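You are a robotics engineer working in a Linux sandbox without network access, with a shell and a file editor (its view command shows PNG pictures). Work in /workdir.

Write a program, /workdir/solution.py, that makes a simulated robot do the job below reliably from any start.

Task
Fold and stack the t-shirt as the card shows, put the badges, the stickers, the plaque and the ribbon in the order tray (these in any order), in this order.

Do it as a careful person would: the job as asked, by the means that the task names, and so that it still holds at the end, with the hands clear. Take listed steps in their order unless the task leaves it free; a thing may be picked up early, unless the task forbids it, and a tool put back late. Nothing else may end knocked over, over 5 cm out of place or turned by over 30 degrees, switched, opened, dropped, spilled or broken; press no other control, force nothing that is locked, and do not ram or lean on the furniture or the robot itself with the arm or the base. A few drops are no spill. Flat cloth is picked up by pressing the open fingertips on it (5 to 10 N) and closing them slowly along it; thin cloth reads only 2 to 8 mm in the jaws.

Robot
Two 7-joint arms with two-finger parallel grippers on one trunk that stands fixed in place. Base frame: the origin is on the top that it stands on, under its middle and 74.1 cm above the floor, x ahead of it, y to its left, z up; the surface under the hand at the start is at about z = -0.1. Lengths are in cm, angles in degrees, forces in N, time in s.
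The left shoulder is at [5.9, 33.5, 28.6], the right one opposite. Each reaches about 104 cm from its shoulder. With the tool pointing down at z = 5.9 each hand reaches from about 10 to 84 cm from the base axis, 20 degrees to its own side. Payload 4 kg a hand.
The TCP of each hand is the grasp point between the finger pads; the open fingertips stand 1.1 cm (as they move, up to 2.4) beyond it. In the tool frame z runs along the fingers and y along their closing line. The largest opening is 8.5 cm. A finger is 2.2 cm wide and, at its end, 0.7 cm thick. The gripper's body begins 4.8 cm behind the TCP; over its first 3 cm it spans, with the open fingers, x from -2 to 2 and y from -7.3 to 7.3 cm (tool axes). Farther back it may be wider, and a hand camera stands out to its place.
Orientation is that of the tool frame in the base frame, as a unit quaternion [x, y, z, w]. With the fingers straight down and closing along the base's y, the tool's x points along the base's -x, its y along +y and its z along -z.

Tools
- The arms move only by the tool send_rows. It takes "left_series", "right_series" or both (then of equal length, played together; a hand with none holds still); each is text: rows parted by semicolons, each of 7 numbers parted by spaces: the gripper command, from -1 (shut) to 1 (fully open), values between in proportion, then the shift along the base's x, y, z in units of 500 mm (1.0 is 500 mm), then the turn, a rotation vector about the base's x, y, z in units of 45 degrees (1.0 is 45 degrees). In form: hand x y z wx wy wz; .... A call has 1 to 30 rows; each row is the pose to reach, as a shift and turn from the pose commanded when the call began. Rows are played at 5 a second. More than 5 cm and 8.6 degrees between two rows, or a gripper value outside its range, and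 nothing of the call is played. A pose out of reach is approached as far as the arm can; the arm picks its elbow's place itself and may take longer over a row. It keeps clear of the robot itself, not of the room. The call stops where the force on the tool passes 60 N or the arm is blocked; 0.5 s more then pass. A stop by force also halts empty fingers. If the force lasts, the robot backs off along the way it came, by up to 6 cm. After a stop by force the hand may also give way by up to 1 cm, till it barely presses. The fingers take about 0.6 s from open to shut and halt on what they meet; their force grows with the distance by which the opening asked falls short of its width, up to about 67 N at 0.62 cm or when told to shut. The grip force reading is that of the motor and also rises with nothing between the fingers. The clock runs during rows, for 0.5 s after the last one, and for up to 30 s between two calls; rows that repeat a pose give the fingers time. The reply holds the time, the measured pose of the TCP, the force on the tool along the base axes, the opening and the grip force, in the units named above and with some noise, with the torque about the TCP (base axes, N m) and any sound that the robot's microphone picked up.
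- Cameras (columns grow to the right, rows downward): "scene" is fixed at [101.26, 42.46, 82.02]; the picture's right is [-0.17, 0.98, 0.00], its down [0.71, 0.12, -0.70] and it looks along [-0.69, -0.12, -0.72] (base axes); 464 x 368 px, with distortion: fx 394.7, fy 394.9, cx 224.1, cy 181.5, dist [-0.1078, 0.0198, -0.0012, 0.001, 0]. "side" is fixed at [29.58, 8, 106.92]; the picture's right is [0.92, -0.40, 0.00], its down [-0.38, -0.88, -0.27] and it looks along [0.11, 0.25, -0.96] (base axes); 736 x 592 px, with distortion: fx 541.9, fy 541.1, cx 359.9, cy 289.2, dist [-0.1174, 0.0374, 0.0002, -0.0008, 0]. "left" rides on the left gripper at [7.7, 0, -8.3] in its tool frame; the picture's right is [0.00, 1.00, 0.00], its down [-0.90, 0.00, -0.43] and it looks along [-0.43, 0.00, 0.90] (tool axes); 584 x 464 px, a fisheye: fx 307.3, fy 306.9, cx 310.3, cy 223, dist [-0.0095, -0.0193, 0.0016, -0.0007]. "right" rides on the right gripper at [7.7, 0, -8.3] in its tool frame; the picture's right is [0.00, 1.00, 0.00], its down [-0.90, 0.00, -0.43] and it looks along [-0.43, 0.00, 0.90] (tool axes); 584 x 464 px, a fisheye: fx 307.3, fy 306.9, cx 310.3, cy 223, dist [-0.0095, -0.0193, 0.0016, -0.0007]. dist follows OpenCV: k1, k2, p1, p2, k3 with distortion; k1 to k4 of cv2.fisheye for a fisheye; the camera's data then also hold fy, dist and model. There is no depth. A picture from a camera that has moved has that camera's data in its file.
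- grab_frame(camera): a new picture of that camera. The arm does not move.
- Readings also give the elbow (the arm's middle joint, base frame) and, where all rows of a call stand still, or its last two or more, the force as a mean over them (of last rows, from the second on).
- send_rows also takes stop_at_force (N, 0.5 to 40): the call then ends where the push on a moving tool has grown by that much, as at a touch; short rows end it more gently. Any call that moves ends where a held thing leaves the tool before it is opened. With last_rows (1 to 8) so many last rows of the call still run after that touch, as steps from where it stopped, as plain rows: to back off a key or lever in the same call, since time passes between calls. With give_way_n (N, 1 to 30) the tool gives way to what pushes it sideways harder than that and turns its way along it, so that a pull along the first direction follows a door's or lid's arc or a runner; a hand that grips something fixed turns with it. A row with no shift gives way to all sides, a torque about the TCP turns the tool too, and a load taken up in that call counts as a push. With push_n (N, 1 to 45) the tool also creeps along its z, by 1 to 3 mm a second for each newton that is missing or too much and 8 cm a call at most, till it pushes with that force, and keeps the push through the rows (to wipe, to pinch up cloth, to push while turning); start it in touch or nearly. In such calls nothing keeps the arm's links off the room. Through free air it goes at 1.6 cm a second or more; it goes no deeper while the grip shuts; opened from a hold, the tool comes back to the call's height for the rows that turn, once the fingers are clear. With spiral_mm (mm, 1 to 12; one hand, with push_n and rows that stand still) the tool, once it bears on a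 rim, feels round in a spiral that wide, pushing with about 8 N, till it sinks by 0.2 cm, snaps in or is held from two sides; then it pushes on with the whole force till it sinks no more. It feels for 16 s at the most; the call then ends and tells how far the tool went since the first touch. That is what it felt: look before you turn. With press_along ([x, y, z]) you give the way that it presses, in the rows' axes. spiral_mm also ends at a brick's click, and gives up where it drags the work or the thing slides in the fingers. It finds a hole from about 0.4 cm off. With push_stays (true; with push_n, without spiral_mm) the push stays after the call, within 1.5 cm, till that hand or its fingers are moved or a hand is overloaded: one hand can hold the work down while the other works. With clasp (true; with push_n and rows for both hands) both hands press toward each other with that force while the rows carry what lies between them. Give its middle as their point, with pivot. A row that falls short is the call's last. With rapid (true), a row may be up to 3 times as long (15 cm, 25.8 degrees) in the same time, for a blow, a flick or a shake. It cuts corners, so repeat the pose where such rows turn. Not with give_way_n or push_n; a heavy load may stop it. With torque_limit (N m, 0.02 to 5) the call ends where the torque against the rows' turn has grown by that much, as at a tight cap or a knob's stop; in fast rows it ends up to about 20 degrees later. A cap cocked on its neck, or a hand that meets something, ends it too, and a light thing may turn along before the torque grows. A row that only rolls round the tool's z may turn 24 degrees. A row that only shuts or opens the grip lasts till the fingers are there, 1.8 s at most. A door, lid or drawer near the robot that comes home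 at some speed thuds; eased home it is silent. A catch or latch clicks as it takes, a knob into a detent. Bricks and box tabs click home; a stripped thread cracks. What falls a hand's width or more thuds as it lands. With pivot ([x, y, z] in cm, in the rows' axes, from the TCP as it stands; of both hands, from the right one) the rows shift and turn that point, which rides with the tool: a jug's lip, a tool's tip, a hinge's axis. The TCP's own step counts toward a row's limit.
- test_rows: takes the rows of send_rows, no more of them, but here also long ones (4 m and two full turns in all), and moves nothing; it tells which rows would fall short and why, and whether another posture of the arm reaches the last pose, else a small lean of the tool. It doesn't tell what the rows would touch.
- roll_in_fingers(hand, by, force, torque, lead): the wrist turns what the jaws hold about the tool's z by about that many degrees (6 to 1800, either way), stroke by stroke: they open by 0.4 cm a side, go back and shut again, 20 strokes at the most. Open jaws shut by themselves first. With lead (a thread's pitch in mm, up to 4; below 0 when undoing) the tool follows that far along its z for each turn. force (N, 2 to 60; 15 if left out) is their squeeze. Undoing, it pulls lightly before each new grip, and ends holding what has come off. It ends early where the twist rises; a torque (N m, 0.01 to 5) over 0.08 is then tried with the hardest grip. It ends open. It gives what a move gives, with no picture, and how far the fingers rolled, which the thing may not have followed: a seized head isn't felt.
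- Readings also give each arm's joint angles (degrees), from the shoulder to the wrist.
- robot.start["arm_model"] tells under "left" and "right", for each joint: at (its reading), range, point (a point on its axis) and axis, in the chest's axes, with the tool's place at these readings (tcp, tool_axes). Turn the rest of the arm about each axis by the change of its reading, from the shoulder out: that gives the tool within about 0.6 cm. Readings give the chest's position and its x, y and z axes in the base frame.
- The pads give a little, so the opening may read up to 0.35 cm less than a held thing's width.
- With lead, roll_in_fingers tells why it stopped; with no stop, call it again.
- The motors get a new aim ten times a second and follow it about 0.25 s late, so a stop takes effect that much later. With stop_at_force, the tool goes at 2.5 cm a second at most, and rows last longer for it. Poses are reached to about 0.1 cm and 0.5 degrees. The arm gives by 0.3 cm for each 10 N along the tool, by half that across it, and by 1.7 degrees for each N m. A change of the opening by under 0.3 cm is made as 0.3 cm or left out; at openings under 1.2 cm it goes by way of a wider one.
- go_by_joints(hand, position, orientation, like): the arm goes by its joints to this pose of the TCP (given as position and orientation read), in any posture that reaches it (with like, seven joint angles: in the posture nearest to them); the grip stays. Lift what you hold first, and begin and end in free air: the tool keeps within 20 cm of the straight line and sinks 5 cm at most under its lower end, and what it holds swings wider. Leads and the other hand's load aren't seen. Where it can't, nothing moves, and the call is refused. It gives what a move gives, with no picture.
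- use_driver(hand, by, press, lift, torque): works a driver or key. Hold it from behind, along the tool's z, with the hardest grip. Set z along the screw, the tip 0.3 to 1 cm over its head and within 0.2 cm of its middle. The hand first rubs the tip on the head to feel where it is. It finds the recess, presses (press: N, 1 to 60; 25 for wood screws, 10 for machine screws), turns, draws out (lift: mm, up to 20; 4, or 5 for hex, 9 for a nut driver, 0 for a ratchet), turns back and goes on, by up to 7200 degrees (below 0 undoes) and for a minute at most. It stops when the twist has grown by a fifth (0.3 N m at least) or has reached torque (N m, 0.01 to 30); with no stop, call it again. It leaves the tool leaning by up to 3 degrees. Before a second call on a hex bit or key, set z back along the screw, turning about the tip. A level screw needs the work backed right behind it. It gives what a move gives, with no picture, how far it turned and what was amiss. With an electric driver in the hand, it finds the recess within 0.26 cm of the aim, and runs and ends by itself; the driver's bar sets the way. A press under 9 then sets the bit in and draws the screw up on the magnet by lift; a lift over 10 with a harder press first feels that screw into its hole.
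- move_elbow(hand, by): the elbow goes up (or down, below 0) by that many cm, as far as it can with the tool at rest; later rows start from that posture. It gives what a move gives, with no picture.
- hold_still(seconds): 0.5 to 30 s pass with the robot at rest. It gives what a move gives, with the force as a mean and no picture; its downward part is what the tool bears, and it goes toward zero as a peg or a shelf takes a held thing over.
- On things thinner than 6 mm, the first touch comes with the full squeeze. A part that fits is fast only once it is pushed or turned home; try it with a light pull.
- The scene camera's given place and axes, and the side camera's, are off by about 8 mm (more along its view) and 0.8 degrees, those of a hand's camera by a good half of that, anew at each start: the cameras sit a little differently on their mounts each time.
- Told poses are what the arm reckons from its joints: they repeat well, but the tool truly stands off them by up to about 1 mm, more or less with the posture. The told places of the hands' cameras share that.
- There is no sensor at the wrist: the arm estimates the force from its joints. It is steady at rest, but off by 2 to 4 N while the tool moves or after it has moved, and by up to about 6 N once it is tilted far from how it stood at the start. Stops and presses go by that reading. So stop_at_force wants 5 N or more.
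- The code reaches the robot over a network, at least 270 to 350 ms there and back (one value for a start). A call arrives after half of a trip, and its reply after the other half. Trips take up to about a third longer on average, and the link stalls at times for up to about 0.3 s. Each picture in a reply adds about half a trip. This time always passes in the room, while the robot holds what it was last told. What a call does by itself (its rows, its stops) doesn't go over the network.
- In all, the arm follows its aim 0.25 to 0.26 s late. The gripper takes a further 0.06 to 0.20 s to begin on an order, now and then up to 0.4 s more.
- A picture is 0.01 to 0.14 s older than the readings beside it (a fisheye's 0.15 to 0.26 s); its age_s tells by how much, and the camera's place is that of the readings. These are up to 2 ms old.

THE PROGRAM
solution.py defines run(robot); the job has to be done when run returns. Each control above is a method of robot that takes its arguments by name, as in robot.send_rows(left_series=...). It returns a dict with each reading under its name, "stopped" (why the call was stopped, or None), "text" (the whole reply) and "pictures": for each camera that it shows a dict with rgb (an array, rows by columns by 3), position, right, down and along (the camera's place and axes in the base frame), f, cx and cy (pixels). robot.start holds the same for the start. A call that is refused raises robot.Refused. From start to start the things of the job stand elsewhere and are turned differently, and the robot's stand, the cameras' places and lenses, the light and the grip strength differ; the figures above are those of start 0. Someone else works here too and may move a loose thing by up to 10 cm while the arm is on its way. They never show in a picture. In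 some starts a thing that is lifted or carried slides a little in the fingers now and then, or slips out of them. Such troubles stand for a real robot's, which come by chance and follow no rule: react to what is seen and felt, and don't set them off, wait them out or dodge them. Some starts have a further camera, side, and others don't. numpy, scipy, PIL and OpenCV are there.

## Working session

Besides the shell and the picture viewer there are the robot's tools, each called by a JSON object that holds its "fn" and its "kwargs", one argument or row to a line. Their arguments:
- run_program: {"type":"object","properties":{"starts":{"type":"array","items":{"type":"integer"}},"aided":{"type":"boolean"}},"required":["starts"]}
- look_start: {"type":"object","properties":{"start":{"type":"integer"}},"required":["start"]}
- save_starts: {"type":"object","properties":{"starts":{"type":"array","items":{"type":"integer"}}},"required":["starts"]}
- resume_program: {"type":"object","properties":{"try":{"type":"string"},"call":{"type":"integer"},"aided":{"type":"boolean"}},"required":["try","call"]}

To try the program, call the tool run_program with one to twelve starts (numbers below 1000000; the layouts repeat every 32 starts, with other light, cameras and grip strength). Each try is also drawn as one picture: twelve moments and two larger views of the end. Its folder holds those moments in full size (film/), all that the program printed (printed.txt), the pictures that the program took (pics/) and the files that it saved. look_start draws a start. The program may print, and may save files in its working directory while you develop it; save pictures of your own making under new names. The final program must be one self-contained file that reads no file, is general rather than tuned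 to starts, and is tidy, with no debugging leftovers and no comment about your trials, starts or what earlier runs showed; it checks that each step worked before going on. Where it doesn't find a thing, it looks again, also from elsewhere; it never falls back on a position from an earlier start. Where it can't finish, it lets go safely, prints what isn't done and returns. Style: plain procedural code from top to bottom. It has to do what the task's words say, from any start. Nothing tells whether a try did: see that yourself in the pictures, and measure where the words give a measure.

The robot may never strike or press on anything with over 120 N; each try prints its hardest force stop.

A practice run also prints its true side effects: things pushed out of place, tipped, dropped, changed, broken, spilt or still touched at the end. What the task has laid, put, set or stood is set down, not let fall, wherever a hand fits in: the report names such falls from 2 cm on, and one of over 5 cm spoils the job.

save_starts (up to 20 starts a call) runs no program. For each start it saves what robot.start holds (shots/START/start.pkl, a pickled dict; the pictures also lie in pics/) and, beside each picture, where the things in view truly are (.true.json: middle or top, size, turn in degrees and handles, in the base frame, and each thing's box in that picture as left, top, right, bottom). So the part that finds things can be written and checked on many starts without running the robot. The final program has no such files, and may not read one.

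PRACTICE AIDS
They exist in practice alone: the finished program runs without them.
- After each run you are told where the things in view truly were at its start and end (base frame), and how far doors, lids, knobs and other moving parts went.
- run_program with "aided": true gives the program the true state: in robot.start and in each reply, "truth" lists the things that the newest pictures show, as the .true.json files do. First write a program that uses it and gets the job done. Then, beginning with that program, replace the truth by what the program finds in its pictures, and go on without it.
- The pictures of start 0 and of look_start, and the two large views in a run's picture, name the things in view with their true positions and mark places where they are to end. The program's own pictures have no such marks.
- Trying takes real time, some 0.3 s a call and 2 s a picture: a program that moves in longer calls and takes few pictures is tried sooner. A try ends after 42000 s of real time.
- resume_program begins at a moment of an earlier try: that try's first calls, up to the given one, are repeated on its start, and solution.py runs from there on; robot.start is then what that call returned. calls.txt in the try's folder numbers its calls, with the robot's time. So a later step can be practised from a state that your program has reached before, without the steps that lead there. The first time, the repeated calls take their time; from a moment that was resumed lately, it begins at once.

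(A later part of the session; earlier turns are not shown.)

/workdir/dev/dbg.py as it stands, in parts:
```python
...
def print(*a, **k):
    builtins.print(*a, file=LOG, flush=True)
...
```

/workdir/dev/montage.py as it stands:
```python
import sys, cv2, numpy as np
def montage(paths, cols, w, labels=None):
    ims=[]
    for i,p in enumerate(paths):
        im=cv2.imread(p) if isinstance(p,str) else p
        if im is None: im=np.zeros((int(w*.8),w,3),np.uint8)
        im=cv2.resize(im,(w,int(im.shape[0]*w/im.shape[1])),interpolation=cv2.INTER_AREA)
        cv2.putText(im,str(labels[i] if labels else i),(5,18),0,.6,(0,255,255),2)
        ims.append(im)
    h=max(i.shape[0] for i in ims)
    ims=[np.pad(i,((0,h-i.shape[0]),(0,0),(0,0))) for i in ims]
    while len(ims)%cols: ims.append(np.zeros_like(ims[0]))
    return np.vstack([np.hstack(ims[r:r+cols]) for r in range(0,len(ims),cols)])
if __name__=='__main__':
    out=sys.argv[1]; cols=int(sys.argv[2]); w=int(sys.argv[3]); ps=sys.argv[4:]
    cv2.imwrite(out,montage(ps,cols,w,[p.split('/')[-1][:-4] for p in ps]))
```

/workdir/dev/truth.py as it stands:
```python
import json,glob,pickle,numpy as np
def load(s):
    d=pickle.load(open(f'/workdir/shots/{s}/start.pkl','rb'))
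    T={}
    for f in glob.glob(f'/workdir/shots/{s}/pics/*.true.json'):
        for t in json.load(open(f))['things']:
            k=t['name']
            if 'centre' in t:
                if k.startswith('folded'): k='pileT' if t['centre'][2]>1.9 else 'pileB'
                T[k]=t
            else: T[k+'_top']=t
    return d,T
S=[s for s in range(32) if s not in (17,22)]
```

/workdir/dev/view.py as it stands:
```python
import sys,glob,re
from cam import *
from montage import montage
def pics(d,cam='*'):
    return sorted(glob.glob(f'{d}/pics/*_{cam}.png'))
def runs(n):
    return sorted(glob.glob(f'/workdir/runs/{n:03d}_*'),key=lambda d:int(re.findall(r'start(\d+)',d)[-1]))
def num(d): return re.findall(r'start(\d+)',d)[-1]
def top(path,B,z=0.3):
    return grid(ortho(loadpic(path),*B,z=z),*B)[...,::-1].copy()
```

```bash
cd /workdir; cat runs/010_start11/log.txt; head -22 runs/010_start43/log.txt
```

```text
start 0.0 [54.3 -3.1 27.2  0.   0.  -0.1] [ 34.8  43.5  -5.1  44.2   3.6  92.4 141.6] [ 1.   1.2 -0.1]
home 5.3 [ 45.   40.   25.  180.2  -0.2   0.2] [ 19.1  15.8  38.5  97.3 -10.4  70.7  21.6] [ 1.2 -5.1 -0.3]
still 6.3 [ 45.   40.   25.  180.    0.    0.2] [ 19.2  15.8  38.5  97.4 -10.3  70.6  21.7] [ 1.2 -5.1 -0.3]
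still 7.3 [ 45.   40.   25.  180.    0.    0.2] [ 19.2  15.8  38.5  97.4 -10.3  70.6  21.7] [ 1.2 -5.1 -0.3]
still 8.3 [ 45.   40.   25.  180.5  -0.3  -0.2] [ 19.1  15.5  38.5  97.7 -10.6  70.3  21.5] [ 1.2 -5.1 -0.4]
yaw 10.0 [ 45.   40.   25.  150.    0.    0.5] [14.5 15.2 32.  97.  -8.3 70.6 49.4] [ 0.9 -4.  -0.2]
yaw 11.7 [ 45.   40.   24.9 119.8  -0.3  -0.1] [ 9.8 14.5 26.  97.3 -7.  69.8 78. ] [ 0.7 -3.  -0.1]
yaw 13.4 [45.1 40.  25.  90.  -0.1 -0.2] [  5.5  14.   20.3  97.3  -5.3  69.3 106.1] [ 0.4 -2.2 -0. ]
yaw 15.0 [45.  40.1 25.  60.1  0.1 -0.1] [  3.7  14.   17.9  97.1  -4.5  69.4 135.1] [ 0.4 -1.9  0. ]
yaw 16.6 [45.  40.1 25.  90.3  0.2  0. ] [  6.9  14.2  22.   97.1  -5.5  69.7 106. ] [ 0.5 -2.5 -0.1]
yaw 18.2 [ 45.   40.   25.  119.6  -0.2   0.3] [ 9.9 14.7 26.1 97.  -7.  70.1 78.2] [ 0.7 -3.2 -0.1]
yaw 19.9 [ 45.   40.   25.  150.1   0.2  -0.1] [15.3 14.9 32.9 97.5 -8.4 69.9 49.5] [ 0.9 -4.1 -0.2]
yaw 21.5 [ 45.   40.   25.  180.1   0.2  -0.1] [18.9 15.4 37.6 97.6 -9.7 70.2 20.8] [ 1.1 -4.9 -0.3]
yaw 23.1 [ 45.   40.1  24.9 210.   -0.2  -0.1] [ 23.4  16.6  44.6  97.7 -12.5  70.8  -5.9] [ 1.6 -6.2 -0.6]
yaw 24.7 [ 45.   40.   25.  239.9   0.   -0. ] [ 27.6  17.5  50.3  97.9 -14.1  71.3 -33.9] [ 2.  -7.2 -0.8]
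yaw 26.3 [ 45.1  40.   25.  269.8   0.2  -0.1] [ 32.9  19.5  58.4  97.9 -17.2  72.2 -60.5] [ 2.7 -9.  -1.3]
yaw 27.9 [ 45.   40.   25.  300.5  -0.1  -0.2] [ 36.8  21.8  65.8  98.2 -20.8  73.5 -87. ] [  3.5 -10.7  -2. ]
yaw 32.0 [ 45.   40.1  25.  179.8   0.3  -0. ] [17.9 15.3 36.3 97.6 -9.3 70.  20.8] [ 1.  -4.7 -0.3]
shift 33.9 [ 45.   60.1  25.  180.3  -0.3   0.3] [ -9.6  27.6  40.4  82.2 -17.9  77.3  50.6] [ 5.  -6.  -1.1]
shift 36.3 [ 30.1  60.1  25.1 180.1  -0.2   0.2] [-12.5  11.2  43.4 103.   -8.2  69.3  58.3] [ 3.6 -2.7 -0.2]
shift 37.7 [ 30.   60.   12.9 180.1  -0.3   0.3] [-17.6  22.3  40.6 116.  -19.1  48.7  69. ] [ 6.1 -4.8 -0.9]
shift 40.5 [ 45.   40.   13.  180.1  -0.3   0.2] [ 16.1  25.4  36.6 110.1 -19.5  50.9  30.4] [ 1.8 -7.5 -0.9]
shift 41.9 [ 45.   40.2  25.  180.1  -0.2  -0. ] [ 21.3  16.1  41.7  97.6 -11.4  70.6  23. ] [ 1.4 -5.6 -0.4]
shift 44.4 [ 45.2  59.8  25.1 180.3  -0.1   0.2] [ -7.5  27.8  43.1  82.5 -19.   77.4  51.1] [ 5.5 -6.5 -1.3]
shift 46.8 [ 30.1  60.1  24.9 180.3  -0.1   0.2] [-10.3  11.7  46.3 103.3  -8.9  69.1  58.8] [ 3.9 -3.1 -0.3]
shift 48.2 [ 29.9  60.1  12.9 180.5  -0.3   0.3] [-16.3  22.7  42.7 116.3 -20.1  48.9  69.9] [ 6.6 -5.1 -1. ]
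shift 51.0 [ 45.   40.2  13.1 180.   -0.1   0.2] [ 18.6  26.1  40.3 110.  -21.3  51.7  32.3] [ 2.  -8.4 -1.1]
shift 53.2 [ 45.1  39.8  24.9 180.1  -0.    0.2] [ 22.9  16.6  43.2  97.6 -11.9  70.8  23.1] [ 1.5 -6.  -0.5]
lean 54.6 [ 45.   40.1  25.  180.5  19.6  -0. ] [ 42.4  17.7  48.1 100.9   7.1  65.8   0.8] [-0.2 -7.3 -0.8]
lean 56.1 [ 45.   40.   24.9 180.2  -0.3   0.3] [ 23.   16.8  44.2  97.4 -12.5  71.2  23.9] [ 1.5 -6.1 -0.6]
lean 57.5 [ 45.1  40.   25.  179.9 -20.1   0.4] [  3.1  22.5  40.6  93.4 -30.4  83.8  44.2] [ 3.6 -6.3 -0.8]
lean 58.9 [ 45.   40.   25.  180.5  -0.1   0.2] [ 23.8  16.8  45.   97.4 -12.5  71.2  23.7] [ 1.7 -6.2 -0.6]
lean 60.3 [ 45.   40.1  24.9 180.3  -0.4 -20.1] [ 28.6  -0.4  44.1 117.6  -7.8  43.7  19.9] [-0.1  0.5  0.1]
lean 61.8 [ 45.   40.   25.  180.3  -0.3   0.6] [ 23.1  17.   44.4  97.1 -12.5  71.8  23.9] [ 1.7 -6.2 -0.6]
elbow 20 63.5 [ 45.   40.   24.9 180.3  -0.5   0.6] [11.7 15.1 28.7 96.8 -7.8 70.7 18.6] [ 0.8 -3.6 -0.2]
time: 63.5 | left_position: [45.03, 40.02, 27.34] | left_orientation: [1.0, 0.003, -0.005, 0.004] | left_ft_force: [0.3, 1.1, 0.3] | left_ft_torque: [-0.24, 0.11, -0.03] | left_width: 8.5 | left_gripper_force: 0.
still 64.5 [ 45.1  40.1  25.1 179.8   0.    0.3] [11.9 14.9 28.7 96.9 -7.4 70.4 18.7] [ 0.8 -3.5 -0.1]
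up 65.5 [ 45.   40.   29.  180.3  -0.3  -0.1] [12.1 12.9 28.7 91.8 -6.6 76.9 17.2] [ 0.7 -3.1 -0.1]
down 66.5 [ 45.   40.1  24.9 180.3  -0.    0.5] [11.5 15.  28.2 97.  -7.3 70.4 18.1] [ 0.8 -3.5 -0.2]
elbow -10 69.8 [ 45.   40.1  24.9 180.3   0.1   0.6] [ 43.8  41.5  96.1  97.9 -40.7  88.4  55.7] [ 10.9 -20.5  -9.6]
time: 69.8 | left_position: [45.02, 40.05, 27.25] | left_orientation: [1.0, 0.003, -0.005, -0.001] | left_ft_force: [-0.7, 1.5, -0.7] | left_ft_torque: [-0.25, -0.11, 0.06] | left_width: 8.5 | left_gripper_force:
still 70.8 [ 45.   40.   25.  180.3  -0.3   0.1] [ 43.8  41.   96.1  98.1 -40.8  88.2  55.8] [ 11.  -20.4  -9.5]
up 71.8 [ 45.1  40.1  29.1 180.3  -0.2   0.1] [ 44.2  38.9  98.6  92.4 -38.6  93.7  53.6] [ 11.2 -19.6  -8.7]
down 73.0 [ 45.   40.   24.9 179.8  -0.3   0.2] [ 43.8  41.3  96.4  98.2 -41.1  88.4  56.6] [ 11.  -20.6  -9.5]
elbow 3 74.4 [ 45.1  40.   24.9 179.8  -0.3   0.1] [ 43.7  34.6  88.   98.1 -35.   82.6  49.5] [  8.2 -17.9  -6.4]
time: 74.4 | left_position: [45.08, 40.03, 27.3] | left_orientation: [1.0, -0.002, -0.001, 0.003] | left_ft_force: [-1.3, 0.5, -2.0] | left_ft_torque: [-0.14, -0.24, 0.02] | left_width: 8.5 | left_gripper_force: 
still 75.4 [ 45.   40.   25.  180.3  -0.    0.5] [ 43.8  34.9  88.2  97.6 -34.8  83.1  48.8] [  8.3 -18.   -6.6]
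up 76.4 [ 45.   40.1  29.  180.3  -0.3  -0. ] [ 44.8  31.8  89.8  92.7 -32.   87.8  46.2] [  8.  -16.9  -5.6]
down 77.5 [ 45.   40.   24.9 180.2  -0.3   0.3] [ 43.4  34.7  87.7  97.9 -34.9  82.8  49. ] [  8.3 -17.9  -6.5]
elbow 30 79.9 [ 45.1  40.   24.9 180.2  -0.5   0.3] [ 27.1  18.   50.4  97.5 -14.8  71.8  26.4] [ 2.1 -7.4 -0.9]
time: 79.9 | left_position: [45.08, 40.03, 27.31] | left_orientation: [1.0, 0.002, -0.003, 0.004] | left_ft_force: [-0.1, 0.7, -0.1] | left_ft_torque: [-0.22, 0.1, 0.0] | left_width: 8.5 | left_gripper_force: 0.2
still 80.9 [ 45.   40.1  25.  180.2  -0.5   0.3] [ 27.2  17.8  50.5  97.5 -14.7  71.9  26.5] [ 2.  -7.3 -0.8]
up 81.9 [ 45.   40.   29.  180.2   0.   -0.1] [ 28.3  15.4  50.7  92.4 -12.2  77.9  23.7] [ 1.8 -6.4 -0.6]
down 83.1 [ 45.   40.1  25.  180.2  -0.1   0.7] [ 26.5  18.1  49.3  97.1 -14.2  72.1  25.8] [ 2.  -7.2 -0.9]
joints 85.4 [ 45.1  40.   24.9 180.2  -0.1   0.8] [ 6.6 15.  21.9 96.4 -5.7 70.5 16.4] [ 0.6 -2.6 -0. ]
time: 85.4 | left_position: [45.09, 40.05, 27.29] | left_orientation: [1.0, 0.002, -0.007, 0.001] | left_ft_force: [-1.1, 0.0, -0.9] | left_ft_torque: [-0.14, -0.2, -0.11] | left_width: 8.5 | left_gripper_force: 0.1 | left_joint angles: [6.6, 15.0, 21.9, 96.4, -5.7, 70.5, 16.4] | left_elbow: [17.1, 32.3, 69.21] | rig
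joints40 87.1 [ 45.   40.   24.8 180.2  -0.1   0.8] [17.5 16.2 36.4 96.9 -9.9 71.  21. ] [ 1.2 -4.9 -0.3]
still 88.1 [ 45.1  40.   25.1 180.2  -0.3   0.3] [ 17.3  15.7  36.3  96.9 -10.1  71.   21.2] [ 1.1 -4.8 -0.3]
up 89.2 [ 45.1  40.1  29.  180.2   0.1   0. ] [18.  13.6 36.3 91.9 -8.2 77.2 19.2] [ 1.  -4.1 -0.2]
down 90.2 [ 44.9  40.   24.9 180.2  -0.3   0.5] [16.7 15.7 35.6 97.1 -9.8 70.9 20.9] [ 1.2 -4.6 -0.3]
1 0 0 0.1 0 0 0; 1 0 0 0.2 0 0 1 0.2 {'stopped': None, 'text': 'every row is in reach', 'every row is in reach': ''}
1 0 0 0.1 0 0 0; 1 0 0 1.2 0 0 0 0.3 {'stopped': None, 'text': 'left hand would fall short: row 2 (row 2: joint 6 at its end (1 is at the shoulder); short by 34.9 cm and 0.0 degrees; no clear posture reaches the last pose from here)', 'left hand would fall short': 'row 2 (row 2: joint 6 at its end (1 is at the shoulder); short by 34.9 cm and 0.0 degrees; no clear posture reaches the last pose from here)'}
1 -0.6 0 0 0 0 0; 1 -0.7 -0.8 0 0 0 0 0.2 {'stopped': None, 'text': 'every row is in reach', 'every row is in reach': ''}
1 0 0 0 0 0 3; 1 0 0 0 0 0 4.5 0.2 {'stopped': None, 'text': 'every row is in reach', 'every row is in reach': ''}
still 92.4 [ 45.1  40.1  25.  180.2  -0.3   0.3] [16.7 15.7 35.5 96.9 -9.8 71.  20.9] [ 1.2 -4.6 -0.3]
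time: 92.4
left_position: [45.08, 40.07, 27.42]
left_orientation: [1.0, 0.002, -0.003, 0.003]
left_ft_force: [-0.1, -0.4, 0.1]
left_ft_torque: [0.06, -0.07, 0.03]
left_width: 8.5
left_gripper_force: 0.0
left_joint angles: [16.7, 15.7, 35.5, 96.9, -9.8, 71.0, 20.9]
left_elbow: [17.5, 30.31, 69.0]
right_position: [40.03, -48.01, 27.38]
right_orientation: [1.0, -0.001, 0.001, 0.002]
right_ft_force: [-1.2, 0.0, 0.6]
right_ft_torque: [0.04, -0.34, 0.0]
right_width: 8.5
right_gripper_force: 0.1
right_joint angles: [-8.6, 10.8, 18.4, 101.3, -3.5, 68.4, 27.9]
right_elbow: [13.9, -34.79, 69.89]
left joints allow a turn about the tool's z of: [160.0, -250.0]
chest position: [-0.0, 0.0, 28.58]
chest axes: [[1.0, 0.0, 0.0], [0.0, 1.0, 0.0], [0.0, 0.0, 1.0]]
start 0.0 [ 40.7 -47.7  25.    0.1   0.   -0. ] [   9.9   12.9   40.9  100.9   -9.    69.5 -146.5] [ 2.1  4.3 -0.3]
home 5.5 [ 40.  -48.   25.  179.9  -0.1  -0.1] [-12.1  10.6  14.2 101.2  -2.7  68.5  27. ] [0.5 0.9 0. ]
still 6.5 [ 40.  -48.   25.  179.8  -0.1  -0.1] [-12.1  10.6  14.2 101.1  -2.7  68.5  26.9] [0.4 0.9 0. ]
still 7.5 [ 40.  -48.   25.  179.8  -0.1  -0.1] [-12.1  10.6  14.2 101.1  -2.7  68.5  26.9] [0.4 0.9 0. ]
still 8.4 [ 40.  -48.   25.  180.3  -0.1  -0.1] [-12.2  10.6  14.1 101.1  -2.7  68.5  27.4] [0.4 0.9 0. ]
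yaw 10.0 [ 39.9 -48.   25.  149.8  -0.   -0.1] [ -9.1  10.6  17.9 101.4  -3.5  68.4  -2.2] [ 0.7  1.4 -0. ]
yaw 11.6 [ 40.  -48.   25.  120.1   0.2   0.3] [ -6.2  11.1  21.7 101.   -4.5  69.  -30.7] [ 0.8  1.8 -0. ]
yaw 13.2 [ 40.  -48.   25.   89.9  -0.   -0.3] [ -2.8  10.8  25.6 101.7  -5.1  68.3 -60.3] [ 1.   2.1 -0. ]
yaw 14.7 [ 40.  -48.   25.1  59.8   0.2  -0. ] [  0.5  11.2  29.7 101.5  -6.   68.9 -89.4] [ 1.3  2.7 -0.1]
yaw 16.3 [ 40.  -48.   25.   90.2  -0.3   0.2] [ -2.8  11.1  25.3 101.4  -4.7  68.6 -60.5] [ 1.   2.2 -0.1]
yaw 17.9 [ 40.  -48.   25.1 120.    0.   -0. ] [ -6.5  10.9  21.2 101.1  -4.2  68.8 -31.2] [0.8 1.7 0. ]
yaw 19.5 [ 40.  -48.   25.  150.2   0.    0.1] [ -9.8  10.8  17.  101.1  -3.4  68.7  -2. ] [0.6 1.3 0. ]
yaw 21.1 [ 40.  -48.   25.  179.9   0.3  -0.1] [-13.4  10.7  13.2 101.2  -3.   68.5  27.3] [0.4 0.8 0. ]
yaw 22.6 [ 40.  -48.   25.  209.8  -0.    0.1] [-16.3  10.8   9.2 100.9  -1.7  68.5  55.8] [0.2 0.4 0. ]
yaw 24.2 [ 39.9 -48.   25.  240.3  -0.3  -0. ] [-19.5  10.6   5.3 101.1  -0.9  68.2  85.1] [-0.  0. -0.]
yaw 25.8 [ 40.  -48.   25.1 269.8   0.3  -0.3] [-23.1  10.7   1.5 100.8  -0.7  68.3 114.7] [-0.1 -0.4  0. ]
yaw 27.4 [ 40.  -48.   25.  300.1  -0.4   0.1] [-25.9  10.9  -2.5 100.8   0.8  68.2 143.2] [-0.4 -0.7  0. ]
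yaw 31.4 [ 40.  -48.   25.  179.7  -0.1  -0.2] [-13.7  10.6  12.2 101.2  -2.4  68.3  26.4] [ 0.4  0.7 -0. ]
shift 33.1 [ 40.  -68.1  25.  180.    0.2  -0.1] [-33.7  26.4  19.8  79.2  -9.1  76.   53.9] [ 2.6  2.3 -0.2]
shift 34.7 [ 25.  -67.9  25.  180.   -0.5  -0.2] [-43.6  14.   22.9  97.5  -5.8  69.   67.9] [ 2.3  1.2 -0.1]
shift 36.1 [ 25.  -68.   13.  180.1  -0.1   0.2] [-46.1  23.4  20.7 109.6 -10.4  48.8  72.2] [ 3.4  1.8 -0.2]
shift 38.8 [ 40.  -48.   13.  179.8   0.2  -0.2] [-10.6  20.2  17.7 114.2  -8.6  46.7  33. ] [ 1.3  2.6 -0.1]
```

```bash
cd /workdir/dev; python3 - <<'E'
from truth import *
from view import *
np.set_printoptions(precision=0,suppress=True,linewidth=200)
for s in S:
    d,T=load(s); sh=T['green t-shirt']; oc=np.array(sh['own_corners']); ab=oc[2]-oc[3]
    print(s,np.array(d['left_position']),np.array(d['right_position']),'j3',np.array([d['left_joint angles'][2],d['right_joint angles'][2]]),'AB %.0f %.1f'%(np.degrees(np.arctan2(ab[1],ab[0])),np.linalg.norm(ab)),sh['top_z'],sh['lies_open'])
cv2.imwrite('a.png',montage([f'/workdir/shots/{s}/pics/000_scene.png' for s in (0,1,9,18,19,21,25,26,28)],3,464,(0,1,9,18,19,21,25,26,28)))
E
```

```text
0 [35. 52. 34.] [37.  7. 24.] j3 [25.  0.] AB 81 20.5 11.0 0.21
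1 [46. -4. 37.] [ 44. -53.  33.] j3 [-0. 41.] AB 5 20.4 11.1 0.21
2 [46. -6. 37.] [ 43. -54.  36.] j3 [ 0. 46.] AB -31 20.4 10.7 0.21
3 [46. -1. 36.] [ 39. -49.  34.] j3 [-1. 36.] AB -30 20.5 10.2 0.21
4 [45. -8. 34.] [ 42. -62.  30.] j3 [ 3. 12.] AB -31 20.4 10.9 0.2
5 [46. -5. 37.] [ 39. -45.  34.] j3 [ 1. 57.] AB -16 20.4 10.9 0.2
6 [46. -3. 37.] [ 40. -48.  32.] j3 [-3. 45.] AB -8 20.4 10.9 0.21
7 [45. -8. 34.] [ 37. -50.  33.] j3 [ 3. 35.] AB -15 20.4 10.8 0.21
8 [46. -1. 37.] [ 35. -52.  35.] j3 [-2. 24.] AB -15 20.4 10.8 0.21
9 [45. -7. 37.] [ 48. -58.  27.] j3 [ 2. 34.] AB -7 20.4 10.9 0.21
10 [46. -1. 37.] [ 44. -60.  30.] j3 [-0. 30.] AB -45 20.4 11.1 0.21
11 [54. -3. 30.] [ 43. -47.  27.] j3 [-5. 50.] AB -34 20.4 11.1 0.2
12 [46. -1. 36.] [ 45. -51.  29.] j3 [-0. 40.] AB 6 20.4 11.0 0.21
13 [46. -2. 37.] [ 41. -47.  33.] j3 [-1. 56.] AB -6 20.4 10.8 0.2
14 [46. -4. 37.] [ 40. -45.  31.] j3 [-0. 57.] AB -26 20.4 11.1 0.21
15 [46. -4. 37.] [ 37. -56.  37.] j3 [-2. 22.] AB -27 20.4 10.9 0.21
16 [46. -3. 37.] [ 41. -63.  33.] j3 [-1. 20.] AB -16 20.4 10.9 0.21
18 [46. -4. 37.] [ 21. -78.  28.] j3 [ 1. 19.] AB -58 20.4 10.8 0.2
19 [45. -8. 36.] [ 43. -49.  34.] j3 [ 5. 49.] AB -12 20.5 10.3 0.21
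20 [46. -0. 37.] [ 47. -59.  28.] j3 [-8. 26.] AB -23 20.5 10.6 0.21
21 [46. -4. 36.] [ 47. -54.  34.] j3 [ 4. 47.] AB 14 20.4 11.0 0.2
23 [46. -1. 37.] [ 40. -52.  30.] j3 [-9. 30.] AB -23 20.4 10.6 0.21
24 [46. -3. 36.] [ 42. -56.  34.] j3 [ 0. 27.] AB 6 20.4 10.2 0.21
25 [46. -1. 37.] [ 21. -78.  28.] j3 [-9. 14.] AB -50 20.4 10.6 0.21
26 [40. 52. 30.] [38.  1. 28.] j3 [38. -1.] AB 64 20.5 10.4 0.2
27 [46. -6. 37.] [ 39. -53.  34.] j3 [ 0. 26.] AB 11 20.5 10.4 0.2
28 [45. -7. 36.] [ 38. -50.  34.] j3 [-32.  33.] AB -32 20.4 10.2 0.21
29 [45. -9. 27.] [ 46. -48.  34.] j3 [-24.  52.] AB 0 20.4 10.5 0.21
30 [46. -6. 37.] [ 46. -57.  30.] j3 [ 2. 30.] AB -12 20.5 10.4 0.2
31 [45. -7. 37.] [ 45. -51.  28.] j3 [ 0. 39.] AB -11 20.4 10.9 0.21
```

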